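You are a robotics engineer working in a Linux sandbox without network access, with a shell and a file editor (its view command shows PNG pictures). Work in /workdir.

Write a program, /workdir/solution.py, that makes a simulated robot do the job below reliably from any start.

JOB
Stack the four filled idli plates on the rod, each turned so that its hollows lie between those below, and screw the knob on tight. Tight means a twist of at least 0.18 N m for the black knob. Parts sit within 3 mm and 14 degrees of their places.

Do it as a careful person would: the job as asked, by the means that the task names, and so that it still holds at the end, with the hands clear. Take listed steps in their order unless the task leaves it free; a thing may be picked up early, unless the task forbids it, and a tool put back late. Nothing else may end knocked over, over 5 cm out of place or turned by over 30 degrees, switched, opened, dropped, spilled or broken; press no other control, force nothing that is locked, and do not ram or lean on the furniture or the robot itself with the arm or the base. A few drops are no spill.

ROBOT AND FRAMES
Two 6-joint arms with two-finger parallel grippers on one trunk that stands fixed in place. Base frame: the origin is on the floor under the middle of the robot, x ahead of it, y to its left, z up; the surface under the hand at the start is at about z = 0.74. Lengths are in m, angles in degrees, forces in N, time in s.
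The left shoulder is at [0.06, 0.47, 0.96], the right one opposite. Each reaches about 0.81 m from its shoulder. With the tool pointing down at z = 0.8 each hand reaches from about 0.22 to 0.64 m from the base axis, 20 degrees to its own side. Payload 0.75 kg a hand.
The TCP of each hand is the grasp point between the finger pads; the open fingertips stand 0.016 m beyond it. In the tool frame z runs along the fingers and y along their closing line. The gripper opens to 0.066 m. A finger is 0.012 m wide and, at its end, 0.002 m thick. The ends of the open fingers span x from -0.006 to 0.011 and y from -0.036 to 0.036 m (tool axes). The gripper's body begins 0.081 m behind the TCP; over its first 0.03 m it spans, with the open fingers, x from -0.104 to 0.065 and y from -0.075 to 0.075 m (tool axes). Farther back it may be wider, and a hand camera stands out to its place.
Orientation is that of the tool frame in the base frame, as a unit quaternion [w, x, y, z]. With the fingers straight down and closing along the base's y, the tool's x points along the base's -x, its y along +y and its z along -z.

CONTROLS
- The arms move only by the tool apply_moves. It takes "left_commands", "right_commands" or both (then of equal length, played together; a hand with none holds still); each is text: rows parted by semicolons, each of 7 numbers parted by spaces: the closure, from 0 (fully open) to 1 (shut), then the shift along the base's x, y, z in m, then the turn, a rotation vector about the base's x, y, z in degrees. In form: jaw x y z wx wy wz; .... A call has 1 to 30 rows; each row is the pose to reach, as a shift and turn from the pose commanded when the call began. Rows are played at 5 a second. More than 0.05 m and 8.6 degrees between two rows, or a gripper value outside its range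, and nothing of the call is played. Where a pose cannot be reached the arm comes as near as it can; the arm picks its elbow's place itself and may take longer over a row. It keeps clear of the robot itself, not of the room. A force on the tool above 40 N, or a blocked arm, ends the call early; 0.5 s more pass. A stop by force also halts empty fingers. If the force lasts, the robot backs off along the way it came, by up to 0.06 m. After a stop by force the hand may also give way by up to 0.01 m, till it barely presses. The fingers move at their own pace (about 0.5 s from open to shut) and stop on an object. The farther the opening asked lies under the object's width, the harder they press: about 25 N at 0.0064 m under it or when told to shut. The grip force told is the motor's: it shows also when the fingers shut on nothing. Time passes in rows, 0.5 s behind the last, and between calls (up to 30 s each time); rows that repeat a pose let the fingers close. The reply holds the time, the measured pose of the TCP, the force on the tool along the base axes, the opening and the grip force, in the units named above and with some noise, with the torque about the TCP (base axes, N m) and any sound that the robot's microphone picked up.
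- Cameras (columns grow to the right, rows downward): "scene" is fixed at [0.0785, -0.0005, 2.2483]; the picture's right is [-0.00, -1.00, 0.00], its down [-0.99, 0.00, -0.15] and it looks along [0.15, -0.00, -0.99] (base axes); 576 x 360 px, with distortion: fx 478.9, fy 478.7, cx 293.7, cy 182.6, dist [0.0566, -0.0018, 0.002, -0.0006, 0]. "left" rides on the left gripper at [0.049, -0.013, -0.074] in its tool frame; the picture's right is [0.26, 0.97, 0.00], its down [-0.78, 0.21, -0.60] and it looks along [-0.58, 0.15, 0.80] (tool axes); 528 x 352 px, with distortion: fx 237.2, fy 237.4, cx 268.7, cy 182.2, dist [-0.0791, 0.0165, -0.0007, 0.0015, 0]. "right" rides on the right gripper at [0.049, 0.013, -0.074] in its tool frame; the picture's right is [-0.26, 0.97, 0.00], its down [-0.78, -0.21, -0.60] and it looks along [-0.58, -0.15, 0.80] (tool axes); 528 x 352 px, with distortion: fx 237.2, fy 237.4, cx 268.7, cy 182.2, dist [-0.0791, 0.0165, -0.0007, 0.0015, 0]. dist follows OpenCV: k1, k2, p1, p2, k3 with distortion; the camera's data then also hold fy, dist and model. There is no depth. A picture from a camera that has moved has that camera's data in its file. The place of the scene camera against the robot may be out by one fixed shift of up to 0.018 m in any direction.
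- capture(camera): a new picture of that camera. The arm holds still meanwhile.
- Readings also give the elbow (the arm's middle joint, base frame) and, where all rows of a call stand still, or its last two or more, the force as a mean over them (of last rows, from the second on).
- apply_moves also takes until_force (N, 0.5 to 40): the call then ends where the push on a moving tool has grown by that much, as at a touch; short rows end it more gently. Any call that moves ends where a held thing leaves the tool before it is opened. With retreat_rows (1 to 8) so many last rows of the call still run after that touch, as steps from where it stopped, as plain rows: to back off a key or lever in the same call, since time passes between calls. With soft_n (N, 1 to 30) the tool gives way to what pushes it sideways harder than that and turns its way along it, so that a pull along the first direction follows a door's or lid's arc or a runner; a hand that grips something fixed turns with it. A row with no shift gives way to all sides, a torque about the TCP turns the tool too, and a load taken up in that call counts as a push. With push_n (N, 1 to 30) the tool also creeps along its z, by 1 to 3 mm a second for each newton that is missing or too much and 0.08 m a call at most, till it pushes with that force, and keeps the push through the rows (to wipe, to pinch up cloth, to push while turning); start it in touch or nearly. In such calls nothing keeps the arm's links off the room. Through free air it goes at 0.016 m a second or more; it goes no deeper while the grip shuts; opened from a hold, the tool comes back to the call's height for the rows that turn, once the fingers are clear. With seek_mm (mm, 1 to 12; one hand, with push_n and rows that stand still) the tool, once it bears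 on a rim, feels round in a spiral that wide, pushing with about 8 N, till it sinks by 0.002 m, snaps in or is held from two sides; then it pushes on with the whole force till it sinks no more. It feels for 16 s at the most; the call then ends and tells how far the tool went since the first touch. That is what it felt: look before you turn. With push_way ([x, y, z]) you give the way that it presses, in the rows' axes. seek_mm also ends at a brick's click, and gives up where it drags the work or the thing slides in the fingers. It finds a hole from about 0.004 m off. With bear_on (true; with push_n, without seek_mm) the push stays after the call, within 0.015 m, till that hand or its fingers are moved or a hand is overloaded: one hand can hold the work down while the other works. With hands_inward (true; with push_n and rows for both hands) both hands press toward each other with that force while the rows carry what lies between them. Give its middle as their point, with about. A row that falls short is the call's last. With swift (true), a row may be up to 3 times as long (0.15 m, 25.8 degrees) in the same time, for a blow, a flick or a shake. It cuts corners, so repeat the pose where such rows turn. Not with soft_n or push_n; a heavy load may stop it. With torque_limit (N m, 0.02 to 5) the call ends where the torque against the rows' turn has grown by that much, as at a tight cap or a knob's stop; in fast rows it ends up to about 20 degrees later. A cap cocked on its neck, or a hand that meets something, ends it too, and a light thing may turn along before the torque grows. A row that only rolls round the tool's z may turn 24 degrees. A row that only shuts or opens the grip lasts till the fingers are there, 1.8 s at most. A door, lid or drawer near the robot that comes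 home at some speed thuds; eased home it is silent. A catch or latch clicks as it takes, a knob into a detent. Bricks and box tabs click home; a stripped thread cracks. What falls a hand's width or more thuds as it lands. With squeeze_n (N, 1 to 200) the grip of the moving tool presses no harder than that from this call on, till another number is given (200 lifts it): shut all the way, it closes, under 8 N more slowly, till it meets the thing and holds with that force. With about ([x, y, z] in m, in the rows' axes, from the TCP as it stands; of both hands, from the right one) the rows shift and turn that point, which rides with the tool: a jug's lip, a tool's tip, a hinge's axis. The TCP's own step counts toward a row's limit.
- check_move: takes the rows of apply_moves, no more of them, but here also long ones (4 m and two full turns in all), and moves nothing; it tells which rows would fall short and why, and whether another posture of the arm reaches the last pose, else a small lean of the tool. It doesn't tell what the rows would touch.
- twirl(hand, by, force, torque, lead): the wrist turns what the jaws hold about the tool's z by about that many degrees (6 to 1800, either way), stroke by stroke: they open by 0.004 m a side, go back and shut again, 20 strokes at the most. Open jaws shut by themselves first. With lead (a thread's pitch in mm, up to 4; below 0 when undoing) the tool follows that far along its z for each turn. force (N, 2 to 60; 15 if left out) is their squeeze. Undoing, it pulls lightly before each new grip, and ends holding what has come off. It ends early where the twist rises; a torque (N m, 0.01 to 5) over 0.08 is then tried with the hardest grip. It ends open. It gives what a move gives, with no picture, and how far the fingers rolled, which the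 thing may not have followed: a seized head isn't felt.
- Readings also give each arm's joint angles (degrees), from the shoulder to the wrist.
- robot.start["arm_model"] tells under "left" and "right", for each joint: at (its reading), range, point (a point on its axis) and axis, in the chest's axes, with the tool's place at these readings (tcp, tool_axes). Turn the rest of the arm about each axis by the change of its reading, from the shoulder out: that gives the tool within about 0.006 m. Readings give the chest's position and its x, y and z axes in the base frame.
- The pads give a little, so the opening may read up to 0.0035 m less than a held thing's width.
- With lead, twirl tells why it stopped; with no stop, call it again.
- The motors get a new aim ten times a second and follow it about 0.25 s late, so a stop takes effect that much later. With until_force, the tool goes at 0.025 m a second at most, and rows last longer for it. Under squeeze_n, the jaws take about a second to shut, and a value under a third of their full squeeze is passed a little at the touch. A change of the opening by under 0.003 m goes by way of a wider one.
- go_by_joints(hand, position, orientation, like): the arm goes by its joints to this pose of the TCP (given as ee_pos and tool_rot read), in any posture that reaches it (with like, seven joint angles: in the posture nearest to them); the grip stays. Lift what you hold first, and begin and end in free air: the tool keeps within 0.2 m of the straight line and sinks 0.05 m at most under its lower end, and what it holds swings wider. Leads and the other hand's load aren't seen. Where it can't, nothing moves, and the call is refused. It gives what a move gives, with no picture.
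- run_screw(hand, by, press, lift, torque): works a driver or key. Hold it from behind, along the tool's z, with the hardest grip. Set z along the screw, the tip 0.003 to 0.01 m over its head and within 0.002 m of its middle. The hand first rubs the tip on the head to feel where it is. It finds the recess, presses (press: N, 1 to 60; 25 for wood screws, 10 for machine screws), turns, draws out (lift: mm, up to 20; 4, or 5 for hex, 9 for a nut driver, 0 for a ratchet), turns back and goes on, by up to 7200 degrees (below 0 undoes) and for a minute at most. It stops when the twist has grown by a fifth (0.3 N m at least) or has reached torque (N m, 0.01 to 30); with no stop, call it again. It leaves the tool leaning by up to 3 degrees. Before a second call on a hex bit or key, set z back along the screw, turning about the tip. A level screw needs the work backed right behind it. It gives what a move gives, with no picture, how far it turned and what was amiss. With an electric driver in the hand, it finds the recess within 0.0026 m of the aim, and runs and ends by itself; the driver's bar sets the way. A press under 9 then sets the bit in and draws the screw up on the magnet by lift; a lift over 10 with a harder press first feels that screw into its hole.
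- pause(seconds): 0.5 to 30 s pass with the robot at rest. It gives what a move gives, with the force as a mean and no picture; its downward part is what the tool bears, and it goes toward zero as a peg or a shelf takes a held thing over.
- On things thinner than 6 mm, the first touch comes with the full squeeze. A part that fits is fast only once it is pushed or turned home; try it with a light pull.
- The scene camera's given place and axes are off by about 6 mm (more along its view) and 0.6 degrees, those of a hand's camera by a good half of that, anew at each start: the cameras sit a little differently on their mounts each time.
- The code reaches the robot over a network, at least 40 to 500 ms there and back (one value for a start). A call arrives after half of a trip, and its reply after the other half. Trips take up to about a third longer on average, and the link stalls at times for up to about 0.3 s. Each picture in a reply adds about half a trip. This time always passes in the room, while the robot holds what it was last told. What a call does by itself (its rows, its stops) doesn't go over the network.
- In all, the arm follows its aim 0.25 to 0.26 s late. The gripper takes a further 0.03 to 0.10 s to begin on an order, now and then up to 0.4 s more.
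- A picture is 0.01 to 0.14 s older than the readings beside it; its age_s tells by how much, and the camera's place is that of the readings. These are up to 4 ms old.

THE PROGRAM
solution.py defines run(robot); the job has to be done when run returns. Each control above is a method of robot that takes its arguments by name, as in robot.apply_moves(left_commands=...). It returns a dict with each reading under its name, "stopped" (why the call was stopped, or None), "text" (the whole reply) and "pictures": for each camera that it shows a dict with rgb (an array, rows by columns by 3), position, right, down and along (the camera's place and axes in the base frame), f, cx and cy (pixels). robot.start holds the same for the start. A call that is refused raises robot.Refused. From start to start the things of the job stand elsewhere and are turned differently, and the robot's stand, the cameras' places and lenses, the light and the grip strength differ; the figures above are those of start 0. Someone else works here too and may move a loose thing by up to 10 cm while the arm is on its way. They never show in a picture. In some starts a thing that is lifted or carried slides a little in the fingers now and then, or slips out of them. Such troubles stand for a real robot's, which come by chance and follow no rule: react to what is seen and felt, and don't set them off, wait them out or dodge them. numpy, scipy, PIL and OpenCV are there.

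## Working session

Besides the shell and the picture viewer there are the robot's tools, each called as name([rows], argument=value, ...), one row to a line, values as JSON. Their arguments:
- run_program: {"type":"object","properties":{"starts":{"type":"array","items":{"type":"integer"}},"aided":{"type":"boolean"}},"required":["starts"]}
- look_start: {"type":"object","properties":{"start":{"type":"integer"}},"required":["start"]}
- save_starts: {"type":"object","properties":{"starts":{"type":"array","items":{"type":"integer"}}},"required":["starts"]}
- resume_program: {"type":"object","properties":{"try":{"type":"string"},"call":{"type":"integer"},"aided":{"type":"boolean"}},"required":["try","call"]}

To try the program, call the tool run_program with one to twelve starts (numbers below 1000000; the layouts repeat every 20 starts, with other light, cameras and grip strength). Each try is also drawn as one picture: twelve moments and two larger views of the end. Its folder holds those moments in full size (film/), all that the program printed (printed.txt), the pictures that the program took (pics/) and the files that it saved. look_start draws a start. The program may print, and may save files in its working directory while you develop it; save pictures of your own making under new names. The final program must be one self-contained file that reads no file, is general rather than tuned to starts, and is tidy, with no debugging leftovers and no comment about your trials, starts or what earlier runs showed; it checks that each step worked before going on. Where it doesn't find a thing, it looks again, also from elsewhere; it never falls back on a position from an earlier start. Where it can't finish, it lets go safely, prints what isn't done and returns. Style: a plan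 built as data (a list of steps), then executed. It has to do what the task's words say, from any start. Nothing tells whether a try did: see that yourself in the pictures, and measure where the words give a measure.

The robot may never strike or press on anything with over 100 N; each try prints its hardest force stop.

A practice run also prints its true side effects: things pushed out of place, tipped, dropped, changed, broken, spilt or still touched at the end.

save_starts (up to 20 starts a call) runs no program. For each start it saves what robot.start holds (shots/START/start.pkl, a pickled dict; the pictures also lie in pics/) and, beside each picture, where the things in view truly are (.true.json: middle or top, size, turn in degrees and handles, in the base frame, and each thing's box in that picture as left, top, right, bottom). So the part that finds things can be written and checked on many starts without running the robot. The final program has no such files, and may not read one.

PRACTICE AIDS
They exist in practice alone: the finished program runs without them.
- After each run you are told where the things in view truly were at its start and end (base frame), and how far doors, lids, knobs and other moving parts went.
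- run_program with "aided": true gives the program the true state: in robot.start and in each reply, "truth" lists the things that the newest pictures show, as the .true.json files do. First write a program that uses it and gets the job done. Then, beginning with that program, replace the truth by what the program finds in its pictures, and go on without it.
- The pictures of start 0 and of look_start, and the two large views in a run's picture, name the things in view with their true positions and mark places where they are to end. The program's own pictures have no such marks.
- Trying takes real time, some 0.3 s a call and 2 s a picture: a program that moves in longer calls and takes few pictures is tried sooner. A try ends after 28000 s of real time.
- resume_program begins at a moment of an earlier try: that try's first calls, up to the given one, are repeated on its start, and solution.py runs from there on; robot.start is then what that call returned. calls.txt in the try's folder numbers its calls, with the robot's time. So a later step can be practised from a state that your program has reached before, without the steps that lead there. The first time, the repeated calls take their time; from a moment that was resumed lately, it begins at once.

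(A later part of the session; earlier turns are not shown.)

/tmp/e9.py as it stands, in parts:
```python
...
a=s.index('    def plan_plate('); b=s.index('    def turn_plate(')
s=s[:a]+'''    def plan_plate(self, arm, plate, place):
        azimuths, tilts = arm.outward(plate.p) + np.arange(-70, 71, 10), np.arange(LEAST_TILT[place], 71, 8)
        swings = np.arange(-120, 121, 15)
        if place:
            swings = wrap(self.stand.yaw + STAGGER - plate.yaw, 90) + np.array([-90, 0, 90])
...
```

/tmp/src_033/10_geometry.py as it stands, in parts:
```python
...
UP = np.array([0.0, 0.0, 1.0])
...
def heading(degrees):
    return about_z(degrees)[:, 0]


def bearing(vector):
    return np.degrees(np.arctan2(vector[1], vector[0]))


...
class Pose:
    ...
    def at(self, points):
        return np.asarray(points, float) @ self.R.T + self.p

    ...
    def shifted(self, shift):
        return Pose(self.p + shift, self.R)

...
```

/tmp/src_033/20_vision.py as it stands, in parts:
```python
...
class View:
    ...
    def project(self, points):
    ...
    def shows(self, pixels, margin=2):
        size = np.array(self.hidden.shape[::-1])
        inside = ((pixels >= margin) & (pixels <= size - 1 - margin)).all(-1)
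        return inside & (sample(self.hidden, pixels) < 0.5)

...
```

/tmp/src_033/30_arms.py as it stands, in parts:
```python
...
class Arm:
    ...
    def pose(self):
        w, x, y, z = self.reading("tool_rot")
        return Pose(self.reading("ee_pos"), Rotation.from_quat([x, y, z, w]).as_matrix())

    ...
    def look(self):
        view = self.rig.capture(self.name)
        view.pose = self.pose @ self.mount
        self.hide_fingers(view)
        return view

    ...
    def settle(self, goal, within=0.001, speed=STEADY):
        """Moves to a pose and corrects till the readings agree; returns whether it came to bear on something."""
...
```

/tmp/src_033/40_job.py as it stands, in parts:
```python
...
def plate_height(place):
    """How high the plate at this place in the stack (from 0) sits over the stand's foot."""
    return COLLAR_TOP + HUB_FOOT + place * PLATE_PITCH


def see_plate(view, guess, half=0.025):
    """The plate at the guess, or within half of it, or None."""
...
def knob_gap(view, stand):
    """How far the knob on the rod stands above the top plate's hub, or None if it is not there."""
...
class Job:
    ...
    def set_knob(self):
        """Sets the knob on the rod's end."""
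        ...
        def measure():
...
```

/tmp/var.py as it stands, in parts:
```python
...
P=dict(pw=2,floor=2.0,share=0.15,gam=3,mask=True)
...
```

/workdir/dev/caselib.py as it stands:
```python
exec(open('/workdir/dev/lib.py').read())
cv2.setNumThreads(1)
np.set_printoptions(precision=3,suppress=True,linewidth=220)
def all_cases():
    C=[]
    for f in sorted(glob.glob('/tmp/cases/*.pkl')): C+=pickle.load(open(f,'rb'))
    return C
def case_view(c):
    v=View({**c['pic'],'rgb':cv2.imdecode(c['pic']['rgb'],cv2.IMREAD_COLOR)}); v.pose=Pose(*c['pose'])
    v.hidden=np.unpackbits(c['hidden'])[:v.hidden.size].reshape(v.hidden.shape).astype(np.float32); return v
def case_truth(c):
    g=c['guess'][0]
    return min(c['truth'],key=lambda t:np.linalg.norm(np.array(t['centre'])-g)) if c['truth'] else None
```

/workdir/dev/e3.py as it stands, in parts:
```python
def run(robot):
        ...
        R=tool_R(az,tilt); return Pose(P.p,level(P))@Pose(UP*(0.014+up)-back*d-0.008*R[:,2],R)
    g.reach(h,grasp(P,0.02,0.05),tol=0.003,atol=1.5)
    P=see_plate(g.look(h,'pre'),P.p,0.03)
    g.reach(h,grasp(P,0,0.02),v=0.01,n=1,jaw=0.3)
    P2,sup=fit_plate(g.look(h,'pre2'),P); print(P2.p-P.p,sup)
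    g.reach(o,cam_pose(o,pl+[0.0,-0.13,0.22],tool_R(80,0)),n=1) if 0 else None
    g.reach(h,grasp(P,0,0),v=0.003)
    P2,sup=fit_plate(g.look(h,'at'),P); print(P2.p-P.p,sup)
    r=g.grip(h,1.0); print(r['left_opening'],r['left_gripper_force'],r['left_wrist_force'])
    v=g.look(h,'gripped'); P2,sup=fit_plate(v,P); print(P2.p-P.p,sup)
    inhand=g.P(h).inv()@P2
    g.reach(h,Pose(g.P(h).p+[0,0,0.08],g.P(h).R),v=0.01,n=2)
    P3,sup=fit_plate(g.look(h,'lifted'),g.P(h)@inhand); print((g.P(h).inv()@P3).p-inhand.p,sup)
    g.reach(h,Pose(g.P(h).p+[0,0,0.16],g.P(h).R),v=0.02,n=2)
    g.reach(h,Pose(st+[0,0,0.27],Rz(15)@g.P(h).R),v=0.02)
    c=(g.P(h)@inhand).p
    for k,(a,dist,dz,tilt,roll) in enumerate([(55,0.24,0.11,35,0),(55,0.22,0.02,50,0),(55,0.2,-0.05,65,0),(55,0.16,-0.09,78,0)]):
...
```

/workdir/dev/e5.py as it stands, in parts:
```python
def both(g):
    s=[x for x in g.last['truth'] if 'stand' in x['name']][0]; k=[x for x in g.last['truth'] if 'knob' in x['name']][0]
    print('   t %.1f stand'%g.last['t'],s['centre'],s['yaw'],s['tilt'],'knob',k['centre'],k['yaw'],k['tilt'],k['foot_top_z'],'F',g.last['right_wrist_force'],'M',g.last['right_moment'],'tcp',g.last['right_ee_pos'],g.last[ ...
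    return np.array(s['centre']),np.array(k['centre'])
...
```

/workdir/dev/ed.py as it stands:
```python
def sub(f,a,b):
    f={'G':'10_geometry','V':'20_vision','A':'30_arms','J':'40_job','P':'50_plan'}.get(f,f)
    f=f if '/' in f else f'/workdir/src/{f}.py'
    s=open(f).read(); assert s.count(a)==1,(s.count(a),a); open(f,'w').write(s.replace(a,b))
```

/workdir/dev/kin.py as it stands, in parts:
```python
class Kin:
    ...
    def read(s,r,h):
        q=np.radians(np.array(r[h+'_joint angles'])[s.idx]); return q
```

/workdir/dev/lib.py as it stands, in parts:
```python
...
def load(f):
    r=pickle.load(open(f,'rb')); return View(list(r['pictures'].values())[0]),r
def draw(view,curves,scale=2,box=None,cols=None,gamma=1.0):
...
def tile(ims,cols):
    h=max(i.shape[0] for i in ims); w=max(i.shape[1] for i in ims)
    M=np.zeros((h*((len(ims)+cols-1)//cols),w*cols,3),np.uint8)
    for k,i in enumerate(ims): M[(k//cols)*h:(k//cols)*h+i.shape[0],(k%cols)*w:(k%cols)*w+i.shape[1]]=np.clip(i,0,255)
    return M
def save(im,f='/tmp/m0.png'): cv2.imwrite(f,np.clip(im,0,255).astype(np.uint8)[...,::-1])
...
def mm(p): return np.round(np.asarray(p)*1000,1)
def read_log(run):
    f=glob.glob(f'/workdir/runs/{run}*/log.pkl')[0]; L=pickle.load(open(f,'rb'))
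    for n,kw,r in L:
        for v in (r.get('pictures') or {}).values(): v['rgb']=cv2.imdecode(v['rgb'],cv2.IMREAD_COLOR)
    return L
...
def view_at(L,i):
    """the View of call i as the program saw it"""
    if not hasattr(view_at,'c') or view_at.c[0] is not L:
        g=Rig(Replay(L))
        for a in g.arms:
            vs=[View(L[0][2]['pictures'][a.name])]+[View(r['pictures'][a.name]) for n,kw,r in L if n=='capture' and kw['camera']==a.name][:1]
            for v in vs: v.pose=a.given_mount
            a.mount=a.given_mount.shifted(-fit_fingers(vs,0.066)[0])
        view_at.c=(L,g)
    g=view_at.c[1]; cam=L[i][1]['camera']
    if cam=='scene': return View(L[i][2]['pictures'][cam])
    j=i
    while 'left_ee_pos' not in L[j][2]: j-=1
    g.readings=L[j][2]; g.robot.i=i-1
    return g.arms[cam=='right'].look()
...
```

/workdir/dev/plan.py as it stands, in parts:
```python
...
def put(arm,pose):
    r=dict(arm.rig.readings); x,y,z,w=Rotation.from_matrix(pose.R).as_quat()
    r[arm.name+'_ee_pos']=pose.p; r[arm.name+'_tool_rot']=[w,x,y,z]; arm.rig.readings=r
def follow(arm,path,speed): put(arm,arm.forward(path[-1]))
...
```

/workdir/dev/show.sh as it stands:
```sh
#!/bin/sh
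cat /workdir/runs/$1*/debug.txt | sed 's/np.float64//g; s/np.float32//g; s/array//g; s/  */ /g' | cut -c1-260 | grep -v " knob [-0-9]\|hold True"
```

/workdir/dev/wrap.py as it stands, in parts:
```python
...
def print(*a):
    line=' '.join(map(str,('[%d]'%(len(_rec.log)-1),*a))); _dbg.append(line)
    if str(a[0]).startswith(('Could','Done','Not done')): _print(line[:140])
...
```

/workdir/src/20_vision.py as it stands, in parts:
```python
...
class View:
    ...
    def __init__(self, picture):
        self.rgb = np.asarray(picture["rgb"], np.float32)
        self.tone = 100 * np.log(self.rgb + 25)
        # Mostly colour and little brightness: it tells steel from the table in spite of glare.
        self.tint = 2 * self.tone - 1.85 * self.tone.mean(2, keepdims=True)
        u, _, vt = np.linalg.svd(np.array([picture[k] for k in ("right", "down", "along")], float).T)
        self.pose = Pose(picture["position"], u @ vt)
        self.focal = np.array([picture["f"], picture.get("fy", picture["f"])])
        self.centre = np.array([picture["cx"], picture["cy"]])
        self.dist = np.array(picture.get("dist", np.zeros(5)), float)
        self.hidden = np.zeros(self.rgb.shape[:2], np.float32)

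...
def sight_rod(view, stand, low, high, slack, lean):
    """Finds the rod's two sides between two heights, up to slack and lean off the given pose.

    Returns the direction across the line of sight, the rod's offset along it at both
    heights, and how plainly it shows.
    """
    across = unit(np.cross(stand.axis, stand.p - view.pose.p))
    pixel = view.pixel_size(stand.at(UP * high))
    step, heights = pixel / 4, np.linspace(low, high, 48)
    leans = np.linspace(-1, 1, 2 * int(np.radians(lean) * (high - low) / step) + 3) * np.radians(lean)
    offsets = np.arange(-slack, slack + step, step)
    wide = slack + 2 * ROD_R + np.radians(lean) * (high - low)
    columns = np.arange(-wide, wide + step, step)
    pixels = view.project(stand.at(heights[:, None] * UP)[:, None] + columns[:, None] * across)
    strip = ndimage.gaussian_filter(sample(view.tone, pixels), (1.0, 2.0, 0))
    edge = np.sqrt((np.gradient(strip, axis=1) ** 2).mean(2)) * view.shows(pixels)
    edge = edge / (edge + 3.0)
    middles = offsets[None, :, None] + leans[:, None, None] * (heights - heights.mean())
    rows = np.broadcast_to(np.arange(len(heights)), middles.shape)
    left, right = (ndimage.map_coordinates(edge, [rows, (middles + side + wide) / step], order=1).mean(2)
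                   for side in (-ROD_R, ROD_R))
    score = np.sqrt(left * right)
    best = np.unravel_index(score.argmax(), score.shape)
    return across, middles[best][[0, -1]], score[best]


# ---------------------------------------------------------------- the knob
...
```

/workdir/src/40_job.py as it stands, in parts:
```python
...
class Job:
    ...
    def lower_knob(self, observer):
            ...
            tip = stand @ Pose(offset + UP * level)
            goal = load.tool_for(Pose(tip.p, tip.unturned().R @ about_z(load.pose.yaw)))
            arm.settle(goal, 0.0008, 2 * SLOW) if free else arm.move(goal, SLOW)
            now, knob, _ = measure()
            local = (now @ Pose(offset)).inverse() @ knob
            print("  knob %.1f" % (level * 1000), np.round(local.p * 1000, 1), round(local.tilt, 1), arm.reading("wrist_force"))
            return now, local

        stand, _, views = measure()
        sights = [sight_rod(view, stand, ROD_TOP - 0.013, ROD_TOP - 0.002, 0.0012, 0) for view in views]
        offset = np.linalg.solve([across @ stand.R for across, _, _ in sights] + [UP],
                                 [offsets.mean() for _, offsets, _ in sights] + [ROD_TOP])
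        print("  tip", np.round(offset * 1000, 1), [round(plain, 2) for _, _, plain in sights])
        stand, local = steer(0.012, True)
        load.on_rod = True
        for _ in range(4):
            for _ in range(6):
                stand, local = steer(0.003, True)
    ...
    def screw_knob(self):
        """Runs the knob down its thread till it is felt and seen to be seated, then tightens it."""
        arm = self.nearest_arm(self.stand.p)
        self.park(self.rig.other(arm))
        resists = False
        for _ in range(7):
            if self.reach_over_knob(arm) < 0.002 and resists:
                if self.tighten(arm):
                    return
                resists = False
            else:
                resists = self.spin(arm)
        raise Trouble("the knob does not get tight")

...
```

```bash
cd /workdir; dev/show.sh 033_start62 | sed -n '/screw the knob/,$p' | cut -c1-220 | head -70; echo; dev/show.sh 033_start63 | sed -n '/set the knob/,/screw the knob/p' | head -20; echo;  dev/show.sh 033_start67 | sed -n '/stack plate 4/,/set the knob/p' | head -20;  dev/show.sh 033_start57 | head -30
```

```text
[387] == screw the knob tight 694.7
[391] gap [-0.1 -0.2 5.4] 0.66
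[391] over [ -3.9 2.4 -15.2] [-3.4 0.3 -0.2] 5.4 [([0.368, 0.07, 0.938], 140.0, 0)]
[394] gap [ 0.1 -0.3 6.1] 0.81
[394] over [ -0.7 -0.5 -25.2] [ 0.5 -0.2 0. ] 6.1 [([0.368, 0.07, 0.938], 140.0, 0)]
[401] gap [-0.4 -0.4 6.6] 0.78
[401] over [ -0.1 0.2 -10.4] [-0.2 -0. 0. ] 6.6 [([0.368, 0.07, 0.938], 140.0, 0)]
[410] gap [-0.4 -0.3 6.6] 0.75
[410] over [-0.9 1.5 -3. ] [0. 0.3 0.1] 6.6 [([0.368, 0.07, 0.938], 140.0, 0)]
[419] gap [-0.3 -0.4 6.8] 0.8
[419] over [-0.8 1.4 -1.8] [0.3 0.3 0.1] 6.8 [([0.368, 0.07, 0.938], 140.0, 0)]
[421] gap [-0.4 -0.3 6.7] 0.75
[421] over [ 0.1 0.1 -0.7] [-0. 0. 0.1] 6.7 [([0.368, 0.07, 0.938], 140.0, 0)]
[426] stroke 0.0298 [-0.24, -0.14, 0.05] [-8.1, 8.1, 2.1] [0.3619 0.0686 0.9482] [([0.365, 0.07, 0.937], -147.0, 1)] [([0.364, 0.071, 0.835], -83.0, 1)]
[430] stroke 0.0291 [-0.03, -0.23, 0.03] [-2.8, 2.0, 4.4] [0.3638 0.0692 0.9454] [([0.366, 0.071, 0.936], -76.0, 0)] [([0.366, 0.072, 0.835], -85.0, 0)]
[434] stroke 0.0287 [0.35, -0.01, -0.01] [1.5, -4.1, 7.0] [0.3643 0.07 0.9431] [([0.366, 0.073, 0.935], -3.0, 0)] [([0.366, 0.073, 0.835], -86.0, 0)]
[438] stroke 0.0284 [0.33, 0.03, 0.08] [-0.8, 1.8, 2.4] [0.3652 0.071 0.9406] [([0.366, 0.073, 0.934], 69.0, 0)] [([0.366, 0.073, 0.835], -87.0, 0)]
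[442] stroke 0.0282 [-0.06, -0.51, 0.01] [-6.4, 6.6, 0.5] [0.3655 0.0695 0.9393] [([0.365, 0.072, 0.933], 141.0, 0)] [([0.365, 0.072, 0.835], -86.0, 0)]
[449] gap [ 0.1 -0.3 1.1] 0.54
[449] over [ -2.4 6.3 -32.1] [-5.7 -0.4 0.6] 1.1 [([0.365, 0.072, 0.933], 141.0, 0)]
[453] gap [-0.2 -0.3 1.8] 0.76
[453] over [ 0.3 -0.7 -23.3] [-0.1 -0.1 0.1] 1.8 [([0.365, 0.072, 0.933], 141.0, 0)]
[458] gap [-0.2 -0.4 2.2] 0.8
[458] over [-0.5 0.4 -8. ] [-0.1 -0. 0.1] 2.2 [([0.365, 0.072, 0.933], 141.0, 0)]
[463] gap [-0.3 -0.5 2.1] 0.81
[463] over [ 0.3 0.8 -0.2] [-0.1 0.1 0.1] 2.1 [([0.365, 0.072, 0.933], 141.0, 0)]
[468] stroke 0.03 [-0.06, 0.34, 0.05] [4.8, -5.9, 2.5] [0.3633 0.07 0.9447] [([0.365, 0.072, 0.932], -146.0, 0)] [([0.365, 0.072, 0.835], -87.0, 0)]
[472] stroke 0.0304 [0.0, 0.19, 0.05] [-3.0, 3.1, 0.4] [0.3615 0.0709 0.9434] [([0.364, 0.073, 0.931], -74.0, 0)] [([0.364, 0.073, 0.835], -90.0, 0)]
[476] stopped: stopped in row 14 (left hand): the torque grew by the amount asked; the commanded pose is now the measured one
[476] stroke 0.0303 [-0.22, -0.02, -0.16] [-2.5, 2.7, 1.0] [0.3608 0.0694 0.9425] [([0.363, 0.072, 0.93], 121.0, 0)] [([0.363, 0.072, 0.835], -90.0, 0)]
[482] gap [-0.1 -0.1 -1.1] 0.49
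[482] over [ -3.8 -0.4 -38.1] [-2.6 1.7 -0.4] -1.1 [([0.363, 0.072, 0.93], 122.0, 0)]
[485] gap [-0.1 -0.3 -0.1] 0.47
[485] Could not screw the knob tight: the knob does not show on the rod.
[490] == screw the knob tight 930.3
[493] gap [-0.1 -0.2 -0.6] 0.49
[493] over [ -1.8 0.9 -22.4] [-2.7 0.6 0.2] -0.6 [([0.363, 0.072, 0.93], 122.0, 0)]
[497] gap [-0.2 -0.2 -0.2] 0.49
[497] over [ 0.2 0.2 -26.7] [ 0.1 -0.2 -0.1] -0.2 [([0.363, 0.072, 0.93], 122.0, 0)]
[499] gap [-0.3 -0.4 -0.4] 0.68
[499] over [ 1. -1.1 -10.6] [0.1 0. 0.2] -0.4 [([0.363, 0.072, 0.93], 122.0, 0)]
[506] gap [-0.3 -0.4 -0.3] 0.76
[506] over [ 0.1 0.6 -0.6] [0.2 0.1 0.2] -0.3 [([0.363, 0.072, 0.93], 122.0, 0)]
[511] stopped: stopped in row 3 (left hand): the torque grew by the amount asked; the commanded pose is now the measured one
[511] stroke 0.0302 [-0.25, -0.17, -0.22] [-4.5, 5.1, 0.4] [0.359 0.0726 0.9425] [([0.359, 0.072, 0.93], 89.0, 0)] [([0.359, 0.072, 0.835], -120.0, 0)]
[517] gap [ 0.1 -0.2 1.2] 0.64
[517] over [ -4.7 2.6 -30. ] [-3.4 -2.7 -0.3] 1.2 [([0.359, 0.072, 0.93], 89.0, 0)]
[520] gap [-0.2 -0.3 0. ] 0.71
[520] over [ 0.3 0.1 -26.5] [ 0. 0.1 -0.1] 0.0 [([0.359, 0.072, 0.93], 89.0, 0)]
[524] gap [-0.3 -0.3 -0.3] 0.88
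[524] over [-0.3 0.4 -9.1] [-0.2 -0.2 -0.1] -0.3 [([0.359, 0.072, 0.93], 89.0, 0)]
[526] gap [-0.3 -0.3 -0.3] 0.94
[526] over [-0.3 0.8 0.8] [ 0. -0.1 -0.1] -0.3 [([0.359, 0.072, 0.93], 89.0, 0)]
[531] tighten 10 0.12 0.0291 [5.7, -5.9, 14.0] -7.7 [0.3577 0.0715 0.9397] [([0.361, 0.071, 0.93], 83.0, 0)] [([0.361, 0.071, 0.835], -121.0, 0)]
[534] tighten 10 0.12 0.0291 [4.6, -3.4, 17.8] -14.6 [0.3584 0.0712 0.9393] [([0.361, 0.071, 0.93], 77.0, 0)] [([0.361, 0.071, 0.835], -122.0, 0)]
[537] tighten 10 0.17 0.0289 [3.6, -2.8, 16.6] -21.7 [0.3587 0.0707 0.9392] [([0.361, 0.07, 0.93], 70.0, 0)] [([0.361, 0.071, 0.835], -123.0, 0)]
[540] tighten 10 0.28 0.029 [2.3, -0.3, 16.6] -28.2 [0.3593 0.0703 0.9388] [([0.361, 0.07, 0.93], 64.0, 0)] [([0.361, 0.07, 0.835], -123.0, 0)]
[543] tighten 10 0.32 0.0289 [5.0, -5.0, 14.7] -35.0 [0.359 0.07 0.9386] [([0.361, 0.07, 0.93], 58.0, 0)] [([0.361, 0.07, 0.835], -125.0, 0)]
[546] tighten 14 0.26 0.029 [5.0, -5.0, 21.7] -42.0 [0.36 0.069 0.9385] [([0.361, 0.069, 0.93], 53.0, 0)] [([0.361, 0.069, 0.835], -127.0, 0)]
[549] tighten 14 0.37 0.0289 [-0.9, 1.8, 14.2] -48.8 [0.3603 0.0688 0.9382] [([0.361, 0.068, 0.93], 47.0, 0)] [([0.362, 0.068, 0.835], -129.0, 0)]
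[551] eased [-1.8, 4.1, 5.1] [0.3588 0.0702 0.9378]
[554] == look the work over 1060.6
[556] gap [ 0.2 -0. 0.6] 0.88
[556] FINAL 0.6 -6.0
[557] Done: the plates are stacked and the knob is tight.

[329] == set the knob on the rod 508.7
[332] loose [(([ 0.414, -0.221, 0.738]), 0, -25, 0.93), (([ 0.414, -0.221, 0.738]), 0, -18, 0.93)] [([0.42, -0.214, 0.76], 87.0, 0)]
[338] Could not set the knob on the rod: it is not where it was seen.
[343] == set the knob on the rod 541.8
[345] loose [(([ 0.472, -0.244, 0.734]), 0, 10, 0.88), (([ 0.472, -0.244, 0.734]), 0, -34, 0.82)] [([0.479, -0.23, 0.76], 86.0, 0)]
[371] tip [ 0.5 0.2 190. ] [(0.54), (0.37)]
[432] gap [0.1 0.2 7.2] 0.87
[432] KNOB 7.2 [([0.396, 0.063, 0.938], 155.0, 0)]
[432] == screw the knob tight 656.5

[254] == stack plate 4 386.9
[283] ROD [-0.2 -0.8] 0.17
[283] Could not stack plate 4: the rod does not show under the plate.
[291] set down [ 0.4363 -0.3306 0.7763] [-7.5, -5.1, 6.5]
[298] == stack plate 4 480.6
[323] ROD [-0.6 -1.8] 0.37
[323] local [ -5.4 -0.7 -51. ] [ 1.9 -3. ] 44.7
[325] ROD [0.2 0.2] 0.29
[325] local [ -5.3 -0.2 -52.1] [ 1.7 -2.9] 44.8
[325] fused [ -5.3 -2.3 -52.3] [ 1.6 -3.4]
[334] steer 80.0 [-0.2 2. 80. ] [-0.4 -0.2 -0.3] [-6.8, -16.5, -5.3]
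[343] steer 57.0 [-0.2 2.3 58. ] [ 0.4 -0.2 -0.3] [3.1, 10.7, -3.5]
[352] steer 57.0 [ 1. -1.3 57.3] [0. 0.2 0. ] [-1.9, -5.0, -3.2]
[358] steer 57.0 [-0.1 0.7 57.6] [-0. 0.1 0. ] [-6.6, -16.4, -4.6]
[360] steer 45.6 [ 0.1 0.5 47.3] [-0. -0.2 0.4] [-0.2, 3.0, 3.1]
[362] steer 35.3 [ 0.1 0.3 36.2] [ 0.1 -0.2 -0.3] [1.1, 3.1, 2.5]
[364] steer 10.2 [-0.4 0.5 9.4] [ 0.1 -0.1 0.2] [1.8, 3.3, 3.9]
[366] steer 3.4 [ 0.2 -0.6 2.1] [-0.1 -0.3 0.3] [1.8, 4.0, 3.9]
[368] steer -3.9 [ 0.3 -0.4 -0.2] [-0.2 0.1 0. ] [-4.2, -6.8, 4.5]
[372] SEAT [0.3555 0.0842 0.8786] 0.0 [([0.365, 0.068, 0.824], 72.0), ([0.365, 0.069, 0.788], -153.0), ([0.365, 0.069, 0.86], 117.0), ([0.365, 0.068, 0.896], 72.0)]
[0] == check the hand cameras 0.0
[8] == find the stand and the plates 16.2
[9] == check the scene camera 16.2
[15] scene [[-0.001 -0.007 0. ]
 [ 0. 0.012 0. ]]
[18] loose [(([ 0.365, -0.291, 0.738]), 0, 132, 1.0), (([ 0.365, -0.291, 0.739]), 0, 174, 1.0)] [([0.362, -0.309, 0.76], 100.0, 0)]
[20] loose [(([ 0.365, -0.3 , 0.738]), 0, 20, 1.0), (([ 0.365, -0.3 , 0.738]), 0, 18, 1.0)] [([0.362, -0.309, 0.76], 100.0, 0)]
[20] == bring the stand within reach 42.1
[29] rod [0.467 0.03 0.746] [ 7.4 17.1] 0.49
[31] rod [0.474 0.043 0.745] [-4.7 5.8] 0.39
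[33] Could not bring the stand within reach: the fingers missed the rod.
[44] rod [0.485 0.024 0.752] [ 0.1 -0. ] 0.6
[46] rod [0.485 0.024 0.752] [0.8 0.3] 0.56
[53] stand [0.4977 0.0332 0.9124] [0.3389 0.0472 0.9328] [-7.4, 7.8, -1.5] [([0.333, 0.04, 0.851], -89.0, 1)]
[55] set down [0.3393 0.0475 0.9177] [1.9, -2.1, 3.0]
[55] stand [([0.333, 0.04, 0.836], -89.0, 1)]
[60] == bring the stand within reach 114.5
[60] == stack plate 1 114.5
[87] ROD [0.2 1.6] 0.4
[87] local [ -6.4 6.6 -54.3] [-0. 3.9] 24.3
[89] ROD [1.1 3.5] 0.33
[89] local [ -2.7 12.2 -57.3] [-0.8 4.6] 25.3
[89] fused [ -6.5 10.5 -63.4] [-0.8 3.4]
[95] steer 188.0 [ -2.1 -0.4 188.7] [ 0.5 0.1 -1.1] [2.6, -8.7, -3.6]
[99] steer 172.0 [ -0.1 0.2 171.8] [-0.4 0.2 -0.1] [-2.5, 6.0, -1.3]
[101] steer 159.8 [ 0.2 -1. 160.5] [-0.3 0. -0.4] [-0.1, 0.8, 1.3]
[103] steer 148.5 [ -0.8 -0.5 148.9] [-0.1 0.1 -0.7] [-0.3, -2.3, 3.5]
[105] steer 136.9 [ -0.8 0.6 136.7] [-0.1 -0.2 -0.3] [0.0, -2.1, 2.8]
[107] steer 110.7 [ -2.4 2.3 109.3] [ 0.1 0.6 -0.4] [-1.6, 0.1, 1.9]
[109] steer 83.3 [-2.8 1.8 80.1] [-0.1 0.5 -0.5] [1.3, -1.2, 1.4]
```

```bash
cd /workdir; cat > /tmp/v1.py <<'EOF'
exec(open('/workdir/dev/lib.py').read())
ims=[]
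for run,idx in (('033_start64',(363,364,424,425,479,480)),('033_start67',(283,323)),('033_start62',(485,))):
    L=read_log(run)
    for i in idx:
        n,kw,r=L[i]
        if n!='capture': print(run,i,n); continue
        im=r['pictures'][kw['camera']]['rgb'].copy(); cv2.putText(im,f"{run} {i} {kw['camera']}",(5,15),0,0.5,(255,0,0)); ims.append(im)
        w,x,y,z=r[kw['camera']+'_tool_rot']; P=Pose(r[kw['camera']+'_ee_pos'],Rotation.from_quat([x,y,z,w]).as_matrix()); print(run,i,P.p,180-P.tilt,bearing(P.axis))
save(tile(ims,3))
EOF
python3 /tmp/v1.py
```

```text
Traceback (most recent call last):
  File "/tmp/v1.py", line 9, in <module>
    w,x,y,z=r[kw['camera']+'_tool_rot']; P=Pose(r[kw['camera']+'_ee_pos'],Rotation.from_quat([x,y,z,w]).as_matrix()); print(run,i,P.p,180-P.tilt,bearing(P.axis))
            ~^^^^^^^^^^^^^^^^^^^^^^^^^^
KeyError: 'right_tool_rot'
```

```bash
cd /workdir; cat > /tmp/v1.py <<'EOF'
exec(open('/workdir/dev/lib.py').read())
ims=[]
for run,idx in (('033_start64',(363,364,424,425,479,480)),('033_start67',(283,323)),('033_start62',(485,))):
    L=read_log(run)
    for i in idx:
        n,kw,r=L[i]
        if n!='capture': print(run,i,n); continue
        im=r['pictures'][kw['camera']]['rgb'].copy(); cv2.putText(im,f"{run} {i} {kw['camera']}",(5,15),0,0.5,(255,0,0)); ims.append(im)
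        j=i
        while 'left_ee_pos' not in L[j][2]: j-=1
        r=L[j][2]
        w,x,y,z=r[kw['camera']+'_tool_rot']; P=Pose(r[kw['camera']+'_ee_pos'],Rotation.from_quat([x,y,z,w]).as_matrix()); print(run,i,P.p,180-P.tilt,bearing(P.axis))
save(tile(ims,3))
EOF
python3 /tmp/v1.py
```

```text
033_start64 363 [0.36 0.08 0.99] 34.450404219037324 63.31893626668354
033_start64 364 [0.25 0.15 0.98] 23.761469694350524 -40.532402501184556
033_start64 424 [0.37 0.07 0.99] 32.189187150490454 52.89048036022255
033_start64 425 [0.27 0.16 0.98] 23.90999439112602 -51.46635341721305
033_start64 479 [0.37 0.07 1.  ] 35.687996191818456 76.66104301413466
033_start64 480 [0.24 0.12 0.98] 23.604784436602245 -29.427072706396068
033_start67 283 [0.19 0.12 1.04] 26.18697888224483 -19.998410687130644
033_start67 323 [0.24 0.18 1.04] 25.484280762668305 -51.29331643894514
033_start62 485 [0.36 0.07 0.98] 2.6979484150283213 -104.17209918536206
```

View /tmp/m0.png

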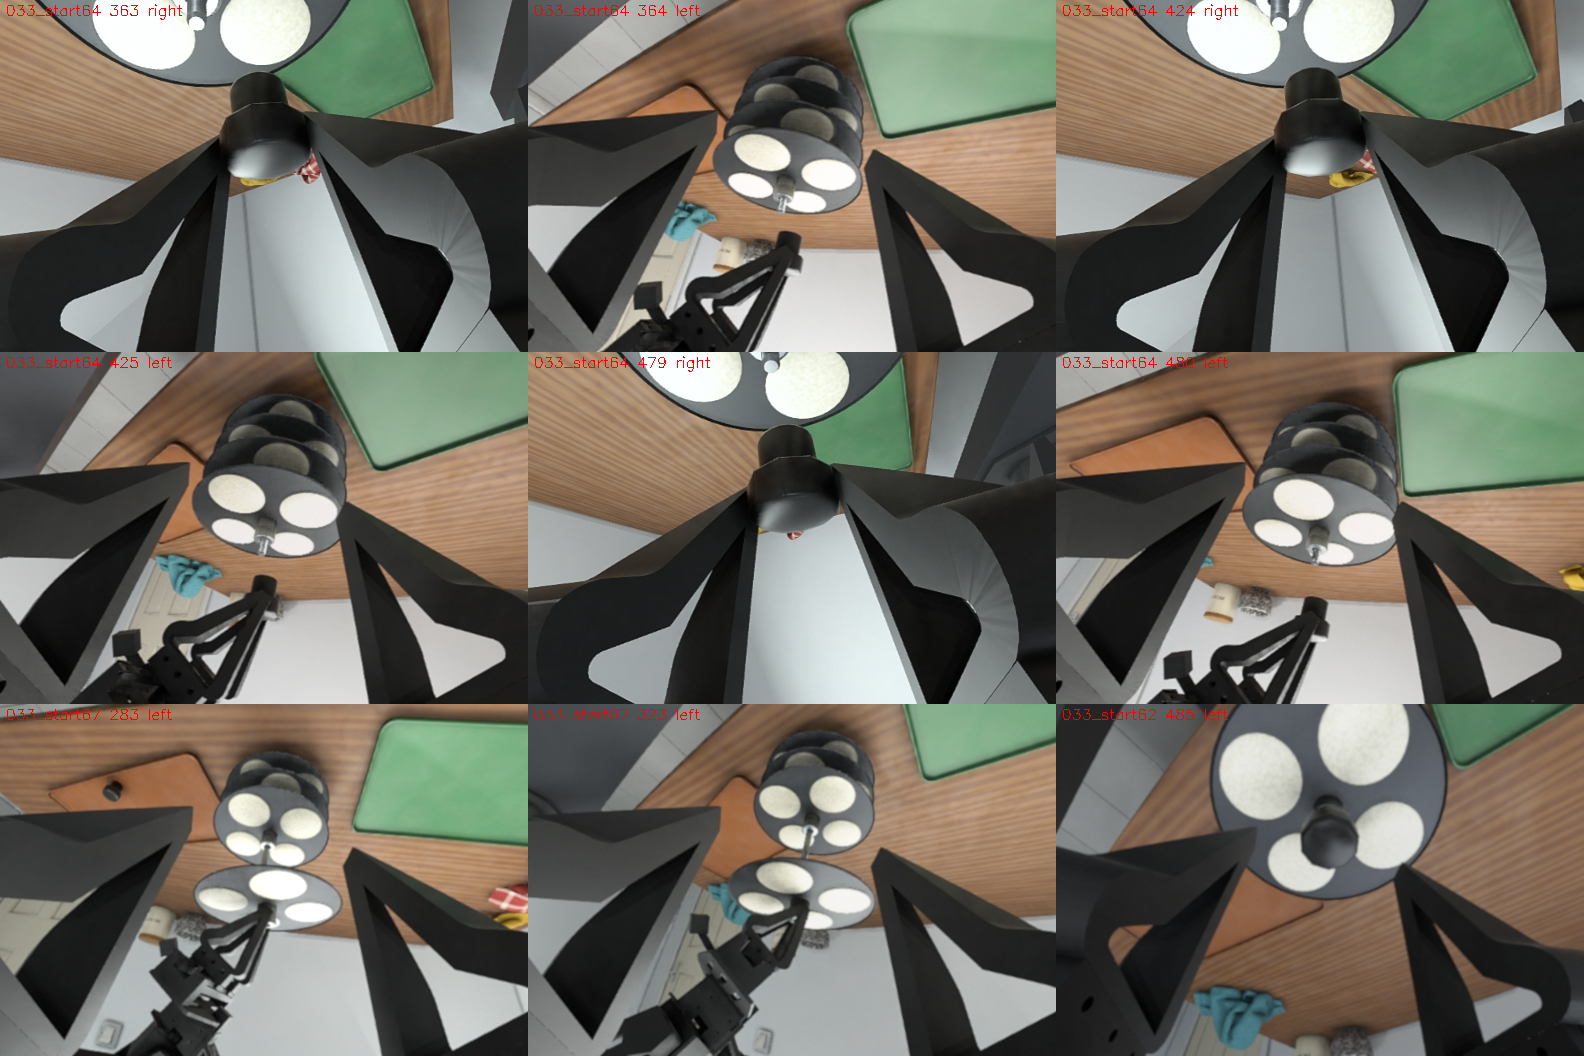

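```bash
cd /workdir; cat > /tmp/v2.py <<'EOF'
exec(open('/workdir/dev/lib.py').read())
import re
for d in sorted(glob.glob('/workdir/runs/03[123]_start*')):
    T=open(d+'/debug.txt').read()
    idx=[int(x) for x in re.findall(r'\[(\d+)\]   tip',T)]+[int(x) for x in re.findall(r'\[(\d+)\] Could not set the knob on the rod: the top',T)]
    L=pickle.load(open(d+'/log.pkl','rb'))
    for i in idx:
        tr={t['name']:t for k in (i-1,i) for t in L[k][2].get('truth',[])}
        cam=L[i-1][1].get('camera'); j=i
        while 'left_ee_pos' not in L[j][2]: j-=1
        r=L[j][2]; w,x,y,z=r[cam+'_tool_rot']; P=Pose(r[cam+'_ee_pos'],Rotation.from_quat([x,y,z,w]).as_matrix())
        k=np.array(tr['black knob']['centre']); s=np.array([t['centre'] for t in L[i][2]['truth'] if 'plate' in t['name']][0])
        print(d[-11:],i,cam,round(180-P.tilt),mm(np.r_[(k-s)[:2],k[2]-0.0165-0.93]))
EOF
python3 /tmp/v2.py
```

```text
031_start26 387 right 33 [13.  -5.  28.5]
031_start30 349 right 33 [-2.   0.  29.5]
031_start34 336 right 8 [ 0.   9.  29.5]
031_start35 370 right 24 [-3.  -2.  21.5]
031_start36 309 right 33 [-7.   9.  30.5]
031_start37 357 right 25 [ -2.  -14.   26.5]
031_start38 304 right 33 [-10.   -2.   30.5]
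031_start39 320 right 25 [-10.   -1.   33.5]
031_start42 398 right 33 [-5.  -3.  31.5]
031_start45 351 right 24 [-7.  15.  25.5]
031_start46 353 right 33 [10.  -6.  26.5]
031_start50 371 right 25 [-4.   2.  32.5]
032_start40 334 right 22 [10.  -8.  29.5]
032_start41 487 right 34 [-3.   7.  33.5]
032_start43 456 right 33 [-7.   7.  33.5]
032_start43 408 right 40 [-7.  17.  30.5]
032_start44 416 right 34 [-14.   20.   36.5]
032_start47 374 right 32 [-4.  11.  20.5]
032_start48 340 right 24 [ 1.   1.  29.5]
032_start49 428 right 24 [ 7.   6.  28.5]
032_start51 340 right 24 [-7.   0.  27.5]
032_start52 320 right 32 [-3.   8.  27.5]
032_start53 350 right 33 [ 3.  -9.  27.5]
032_start54 582 right 8 [-4.   8.  32.5]
032_start55 320 right 24 [ 1.  -2.  19.5]
033_start56 320 right 34 [-8.   8.  33.5]
033_start57 357 right 24 [ -2.  -14.   27.5]
033_start58 397 right 32 [-12.   10.   27.5]
033_start59 313 right 23 [-11.   -1.   25.5]
033_start60 330 right 24 [  6.  -11.   25.5]
033_start61 367 right 34 [-5.   9.  30.5]
033_start62 352 right 33 [ 7.  -7.  29.5]
033_start63 371 right 32 [-9.  16.  35.5]
033_start64 480 right 36 [-1.   7.  35.5]
033_start64 364 right 34 [-11.   21.   28.5]
033_start64 425 right 32 [-4.  14.  28.5]
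033_start65 330 right 24 [-9.  15.  21.5]
033_start66 401 right 33 [14.  -4.  25.5]
033_start67 400 right 33 [-5.  13.  21.5]
```

```bash
cd /workdir; cat > /tmp/v3.py <<'EOF'
exec(open('/workdir/dev/lib.py').read())
ims=[]
L=read_log('033_start57')
for i in range(20,47):
    n,kw,r=L[i]
    t=[(t['centre'],t['yaw'],t['tilt']) for t in r.get('truth',[]) if 'rod' in t['name']]
    print(i,n,kw.get('camera'),r.get('left_ee_pos'),r.get('right_ee_pos'),r.get('left_opening'),t)
    if n=='capture' and kw['camera']!='scene':
        im=r['pictures'][kw['camera']]['rgb'].copy(); cv2.putText(im,f"{i} {kw['camera']}",(5,15),0,0.5,(255,0,0)); ims.append(im)
save(tile(ims,3))
EOF
python3 /tmp/v3.py; dev/show.sh 033_start66 | sed -n '/bring the stand/,/stack plate 1/p'
```

```text
20 capture right None None None [([0.489, 0.025, 0.835], -86.0, 0)]
21 apply_moves None [0.1207, 0.2503, 1.0224] [0.122, -0.2515, 1.0212] 0.0661 [([0.489, 0.025, 0.835], -86.0, 0)]
22 apply_moves None [0.3915, 0.1196, 0.9905] [0.1216, -0.2514, 1.0224] 0.0661 [([0.489, 0.025, 0.835], -86.0, 0)]
23 capture left None None None [([0.489, 0.025, 0.835], -86.0, 0)]
24 apply_moves None [0.4209, 0.058, 0.9827] [0.1215, -0.251, 1.0231] 0.0661 [([0.489, 0.025, 0.835], -86.0, 0)]
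25 apply_moves None [0.4195, 0.0579, 0.9222] [0.1215, -0.2509, 1.0236] 0.0661 [([0.489, 0.025, 0.835], -86.0, 0)]
26 apply_moves None [0.4188, 0.058, 0.9218] [0.1216, -0.2509, 1.0238] 0.0661 [([0.489, 0.025, 0.835], -86.0, 0)]
27 apply_moves None [0.4194, 0.0581, 0.9306] [0.1216, -0.2508, 1.024] 0.0661 [([0.489, 0.025, 0.835], -86.0, 0)]
28 capture left None None None [([0.489, 0.025, 0.835], -86.0, 0)]
29 capture left None None None [([0.489, 0.025, 0.835], -86.0, 0)]
30 apply_moves None [0.4421, 0.0663, 0.9122] [0.1217, -0.2509, 1.0244] 0.0661 [([0.489, 0.025, 0.835], -86.0, 0)]
31 capture left None None None [([0.489, 0.025, 0.835], -86.0, 0)]
32 apply_moves None [0.4791, 0.0475, 0.9097] [0.1216, -0.2509, 1.0246] 0.0661 [([0.489, 0.025, 0.835], -86.0, 0)]
33 apply_moves None [0.4801, 0.0478, 0.9099] [0.1216, -0.2509, 1.0248] 0.0 [([0.489, 0.025, 0.835], -86.0, 0)]
34 apply_moves None [0.4803, 0.0476, 0.9099] [0.1216, -0.2509, 1.0249] 0.0459 [([0.489, 0.025, 0.835], -86.0, 0)]
35 apply_moves None [0.4754, 0.0523, 0.9291] [0.1212, -0.251, 1.0252] 0.0459 [([0.489, 0.025, 0.835], -86.0, 0)]
36 apply_moves None [0.4483, 0.0682, 0.9807] [0.1211, -0.251, 1.0253] 0.0658 [([0.489, 0.025, 0.835], -86.0, 0)]
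37 apply_moves None [0.1189, 0.2524, 1.0362] [0.1211, -0.2511, 1.0255] 0.0658 [([0.489, 0.025, 0.835], -86.0, 0)]
38 capture scene None None None [([0.489, 0.025, 0.835], -86.0, 0)]
39 apply_moves None [0.3912, 0.1215, 0.9955] [0.121, -0.2511, 1.0257] 0.0658 [([0.489, 0.025, 0.835], -86.0, 0)]
40 capture left None None None [([0.489, 0.025, 0.835], -86.0, 0)]
41 apply_moves None [0.4469, 0.0809, 0.9906] [0.1209, -0.251, 1.0256] 0.0658 [([0.489, 0.025, 0.835], -86.0, 0)]
42 apply_moves None [0.4463, 0.0812, 0.933] [0.1209, -0.2511, 1.0257] 0.0658 [([0.489, 0.025, 0.835], -86.0, 0)]
43 capture left None None None [([0.489, 0.025, 0.835], -86.0, 0)]
44 capture left None None None [([0.489, 0.025, 0.835], -86.0, 0)]
45 apply_moves None [0.4803, 0.0698, 0.913] [0.1209, -0.2511, 1.0258] 0.0658 [([0.489, 0.025, 0.835], -86.0, 0)]
46 capture left None None None [([0.489, 0.025, 0.835], -86.0, 0)]
[20] == bring the stand within reach 52.9
[27] rod [0.459 0.091 0.748] [2.4 6.3] 0.53
[31] rod [0.461 0.096 0.748] [-2.3 1.5] 0.49
[38] stand [0.4641 0.1005 0.9123] [0.3635 0.0835 0.9427] [6.6, -0.2, 14.4] [([0.378, 0.089, 0.837], -85.0, 2)]
[40] set down [0.3606 0.0857 0.9427] [2.8, 0.4, 6.3]
[40] stand [([0.376, 0.09, 0.837], -84.0, 2)]
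[45] == stack plate 1 117.8
```

View /tmp/m0.png

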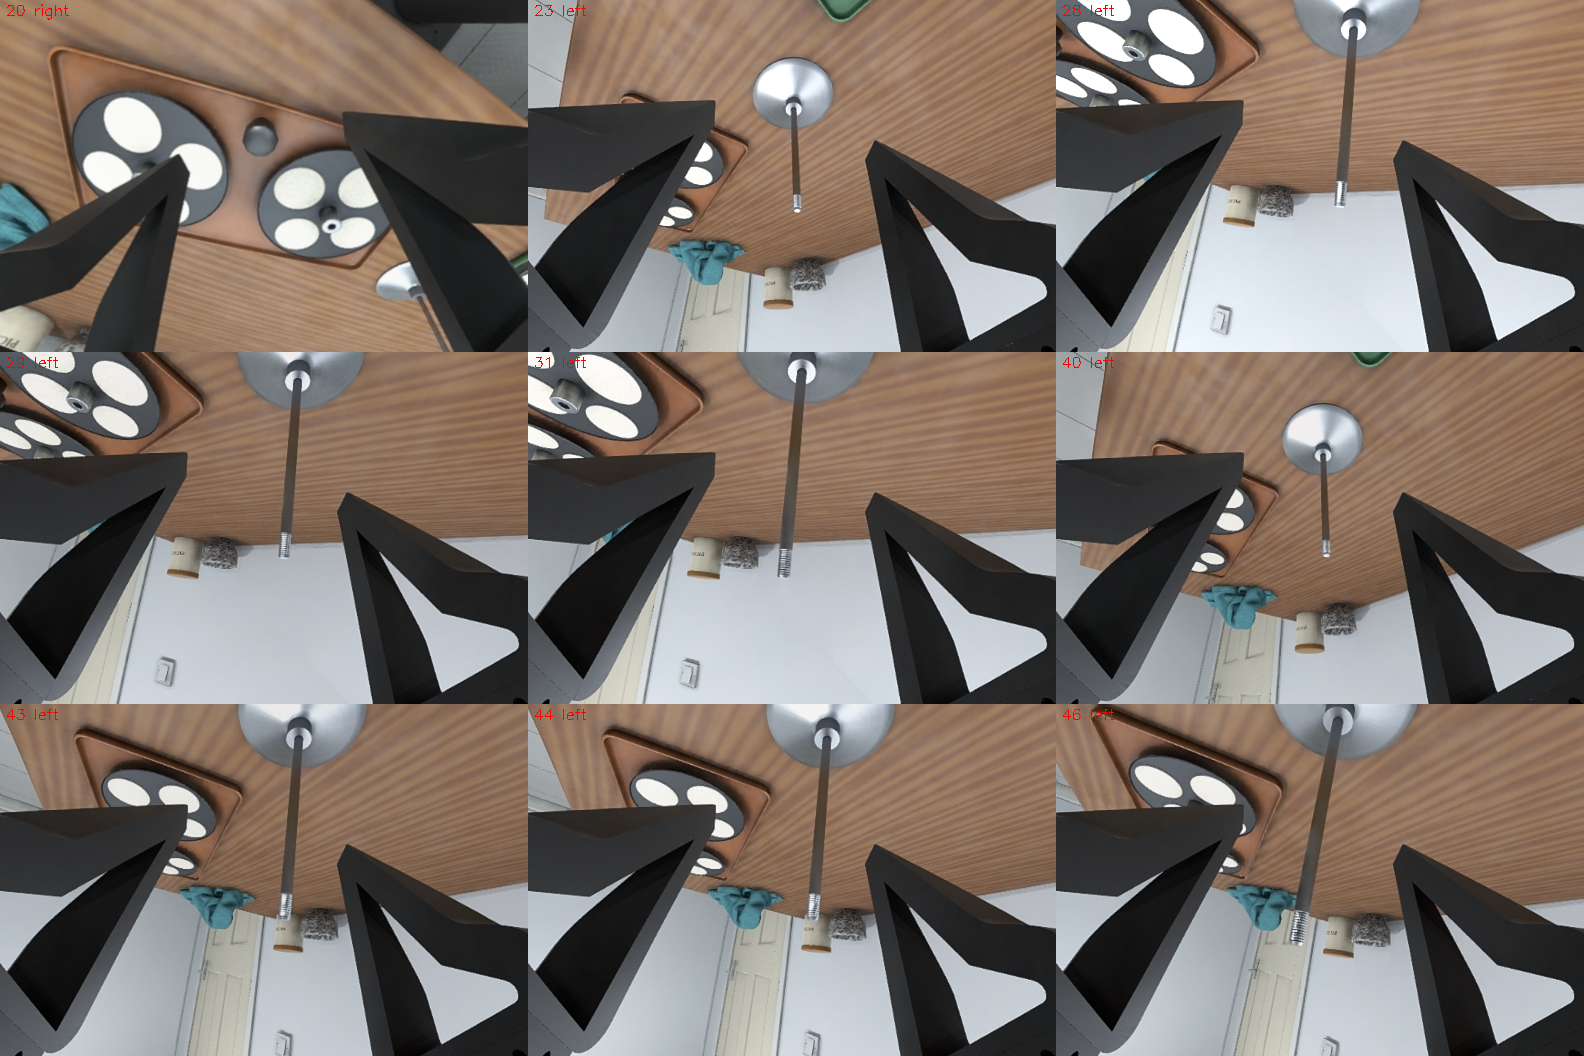

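```bash
cd /workdir; cat runs/03[0123]_start*/debug.txt | grep " gap " | awk '{print $NF}' | sort -n | uniq -c | head -32 | tr '\n' ';'; echo; grep -h -B1 -A1 " gap .* 0.[0-4][0-9]*$" runs/03[0123]_start*/debug.txt | sed 's/np.float64//g; s/np.float32//g; s/array//g; s/  */ /g' | cut -c1-150 | head -90; cat runs/03[0123]_start*/debug.txt | grep " ROD " | awk '{print $NF}' | sort -n | uniq -c | head -20 | tr '\n' ';'
```

```text
      1 0.06;      1 0.1;      1 0.17;      1 0.19;      1 0.46;      1 0.47;      5 0.49;      1 0.51;      1 0.52;      1 0.53;      3 0.54;      4 0.55;      2 0.56;      7 0.57;      3 0.58;      2 0.59;      3 0.6;      8 0.61;      8 0.62;     10 0.63;     10 0.64;      8 0.65;      9 0.66;     18 0.67;     22 0.68;     14 0.69;     19 0.7;     20 0.71;     18 0.72;     25 0.73;     26 0.74;     22 0.75;
[373] over [ -0.6 -0.8 -27.3] [-0. 0.1 0. ] 7.4 [([0.356, -0.051, 0.938], 175.0, 0)]
[375] gap [-0. 0.4 7.3] 0.49
[375] over [ 0. 1.1 -11.4] [-0. 0.1 -0.1] 7.3 [([0.356, -0.051, 0.938], 175.0, 0)]
--
[399] stroke 0.0273 [-0.14, -0.24, 0.02] [4.6, 7.1, 4.6] [ 0.3561 -0.053 0.9329] [([0.354, -0.053, 0.933], 177.0, 0)] [([0.354, -0.053, 0.835], -167.0
[406] gap [ 0.2 -0.1 1.6] 0.46
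[406] Could not screw the knob tight: the knob does not show on the rod.
--
[367] == set the knob on the rod 525.2
[369] gap [-0.1 0.2 4.4] 0.06
[372] loose [(([ 0.362, -0.162, 0.743]), 0, 128, 1.0), (([ 0.362, -0.162, 0.742]), 0, 127, 1.0)] [([0.356, -0.156, 0.76], 85.0, 0)]
--
[420] == set the knob on the rod 692.3
[422] gap [-0. -0.1 1.3] 0.17
[425] loose [(([ 0.393, -0.225, 0.739]), 0, -117, 0.83), (([ 0.393, -0.225, 0.739]), 0, -80, 0.81)] [([0.419, -0.213, 0.76], 92.0, 0)]
--
[476] stroke 0.0303 [-0.22, -0.02, -0.16] [-2.5, 2.7, 1.0] [0.3608 0.0694 0.9425] [([0.363, 0.072, 0.93], 121.0, 0)] [([0.363, 0.072, 0.835], -90.0, 0
[482] gap [-0.1 -0.1 -1.1] 0.49
[482] over [ -3.8 -0.4 -38.1] [-2.6 1.7 -0.4] -1.1 [([0.363, 0.072, 0.93], 122.0, 0)]
[485] gap [-0.1 -0.3 -0.1] 0.47
[485] Could not screw the knob tight: the knob does not show on the rod.
[490] == screw the knob tight 930.3
[493] gap [-0.1 -0.2 -0.6] 0.49
[493] over [ -1.8 0.9 -22.4] [-2.7 0.6 0.2] -0.6 [([0.363, 0.072, 0.93], 122.0, 0)]
[497] gap [-0.2 -0.2 -0.2] 0.49
[497] over [ 0.2 0.2 -26.7] [ 0.1 -0.2 -0.1] -0.2 [([0.363, 0.072, 0.93], 122.0, 0)]
--
[468] stroke 0.0289 [-0.08, -0.1, 0.05] [-1.3, 2.3, -0.1] [0.3938 0.0589 0.9394] [([0.394, 0.064, 0.933], 158.0, 0)] [([0.395, 0.064, 0.835], -95.0, 0
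[475] gap [0.1 0.5 2.2] 0.49
[475] over [ -3.5 2. -31.5] [-2.4 -2.6 0.4] 2.2 [([0.395, 0.064, 0.933], 158.0, 0)]
--
[377] == set the knob on the rod 571.5
[379] gap [0.1 0. 1.6] 0.19
[382] loose [(([ 0.305, -0.273, 0.736]), 0, 116, 1.0), (([ 0.304, -0.273, 0.739]), 0, 119, 0.97)] [([0.325, -0.272, 0.76], 93.0, 0)]
--
[438] == set the knob on the rod 682.9
[440] gap [0.2 0.2 3.6] 0.1
[443] loose [(([ 0.301, -0.277, 0.74 ]), 0, 103, 1.0), (([ 0.301, -0.277, 0.74 ]), 0, 99, 1.0)] [([0.323, -0.276, 0.76], 92.0, 0)]
      1 0.14;      1 0.16;      1 0.17;      1 0.22;      1 0.24;      1 0.26;      1 0.27;      1 0.28;      3 0.29;      2 0.3;      5 0.31;      2 0.32;      6 0.33;      2 0.34;      7 0.35;      7 0.36;      3 0.37;     13 0.38;     10 0.39;     13 0.4;
```

```bash
cd /workdir; cat > /tmp/e2.py <<'EOF'
exec(open('/workdir/dev/ed.py').read())
sub('V','''    best = np.unravel_index(score.argmax(), score.shape)
    return across, middles[best][[0, -1]], score[best]
''','''    best = np.unravel_index(score.argmax(), score.shape)
    in_sight = view.shows(view.project(stand.at(heights[:, None] * UP))).mean()
    return across, middles[best][[0, -1]], score[best] / max(in_sight, 0.6)
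''')
sub('J','''        stand, _, views = measure()
''','''        if see_plate(arm.look(), self.stand.shifted(height), 0.12) is None:
            arm.settle(arm.pose.shifted(-0.025 * heading(bearing(arm.pose.axis))), 0.003)
        stand, _, views = measure()
''')
sub('J','''then tightens it."""
''','''then tightens it."""
        if self.setbacks:
            self.set_knob()
''')
EOF
python3 /tmp/e2.py
cat > /tmp/v4.py <<'EOF'
exec(open('/workdir/dev/caselib.py').read())
out=[]
import builtins
print_=builtins.print
def print(*a): out.append(a[-1])
for c in all_cases():
    if c['stacked']==4 and c['by'][1]=='see_top' and c['result'] and not c['holder']:
        first=c['run'] not in globals().setdefault('seen_',set())
        if not first: continue
        seen_.add(c['run'])
        v=case_view(c); stand=Pose(*c['result'])@Pose(-UP*plate_height(3)); g=knob_gap(v,stand); print_(c['run'],c['i'],out[-1],g)
EOF
python3 /tmp/v4.py
```

```text
030_start28 403 0.28 None
031_start34 311 0.29 None
031_start37 328 0.19 None
031_start39 294 0.19 None
031_start42 349 0.32 None
031_start50 343 0.25 None
032_start40 304 0.33 None
032_start41 459 0.26 None
032_start43 380 0.26 None
032_start44 383 0.2 None
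032_start47 346 0.21 None
032_start48 313 0.18 None
032_start49 400 0.18 None
032_start51 315 0.18 None
032_start52 296 0.16 None
032_start53 311 0.24 None
032_start54 547 0.22 None
032_start55 294 0.22 None
```

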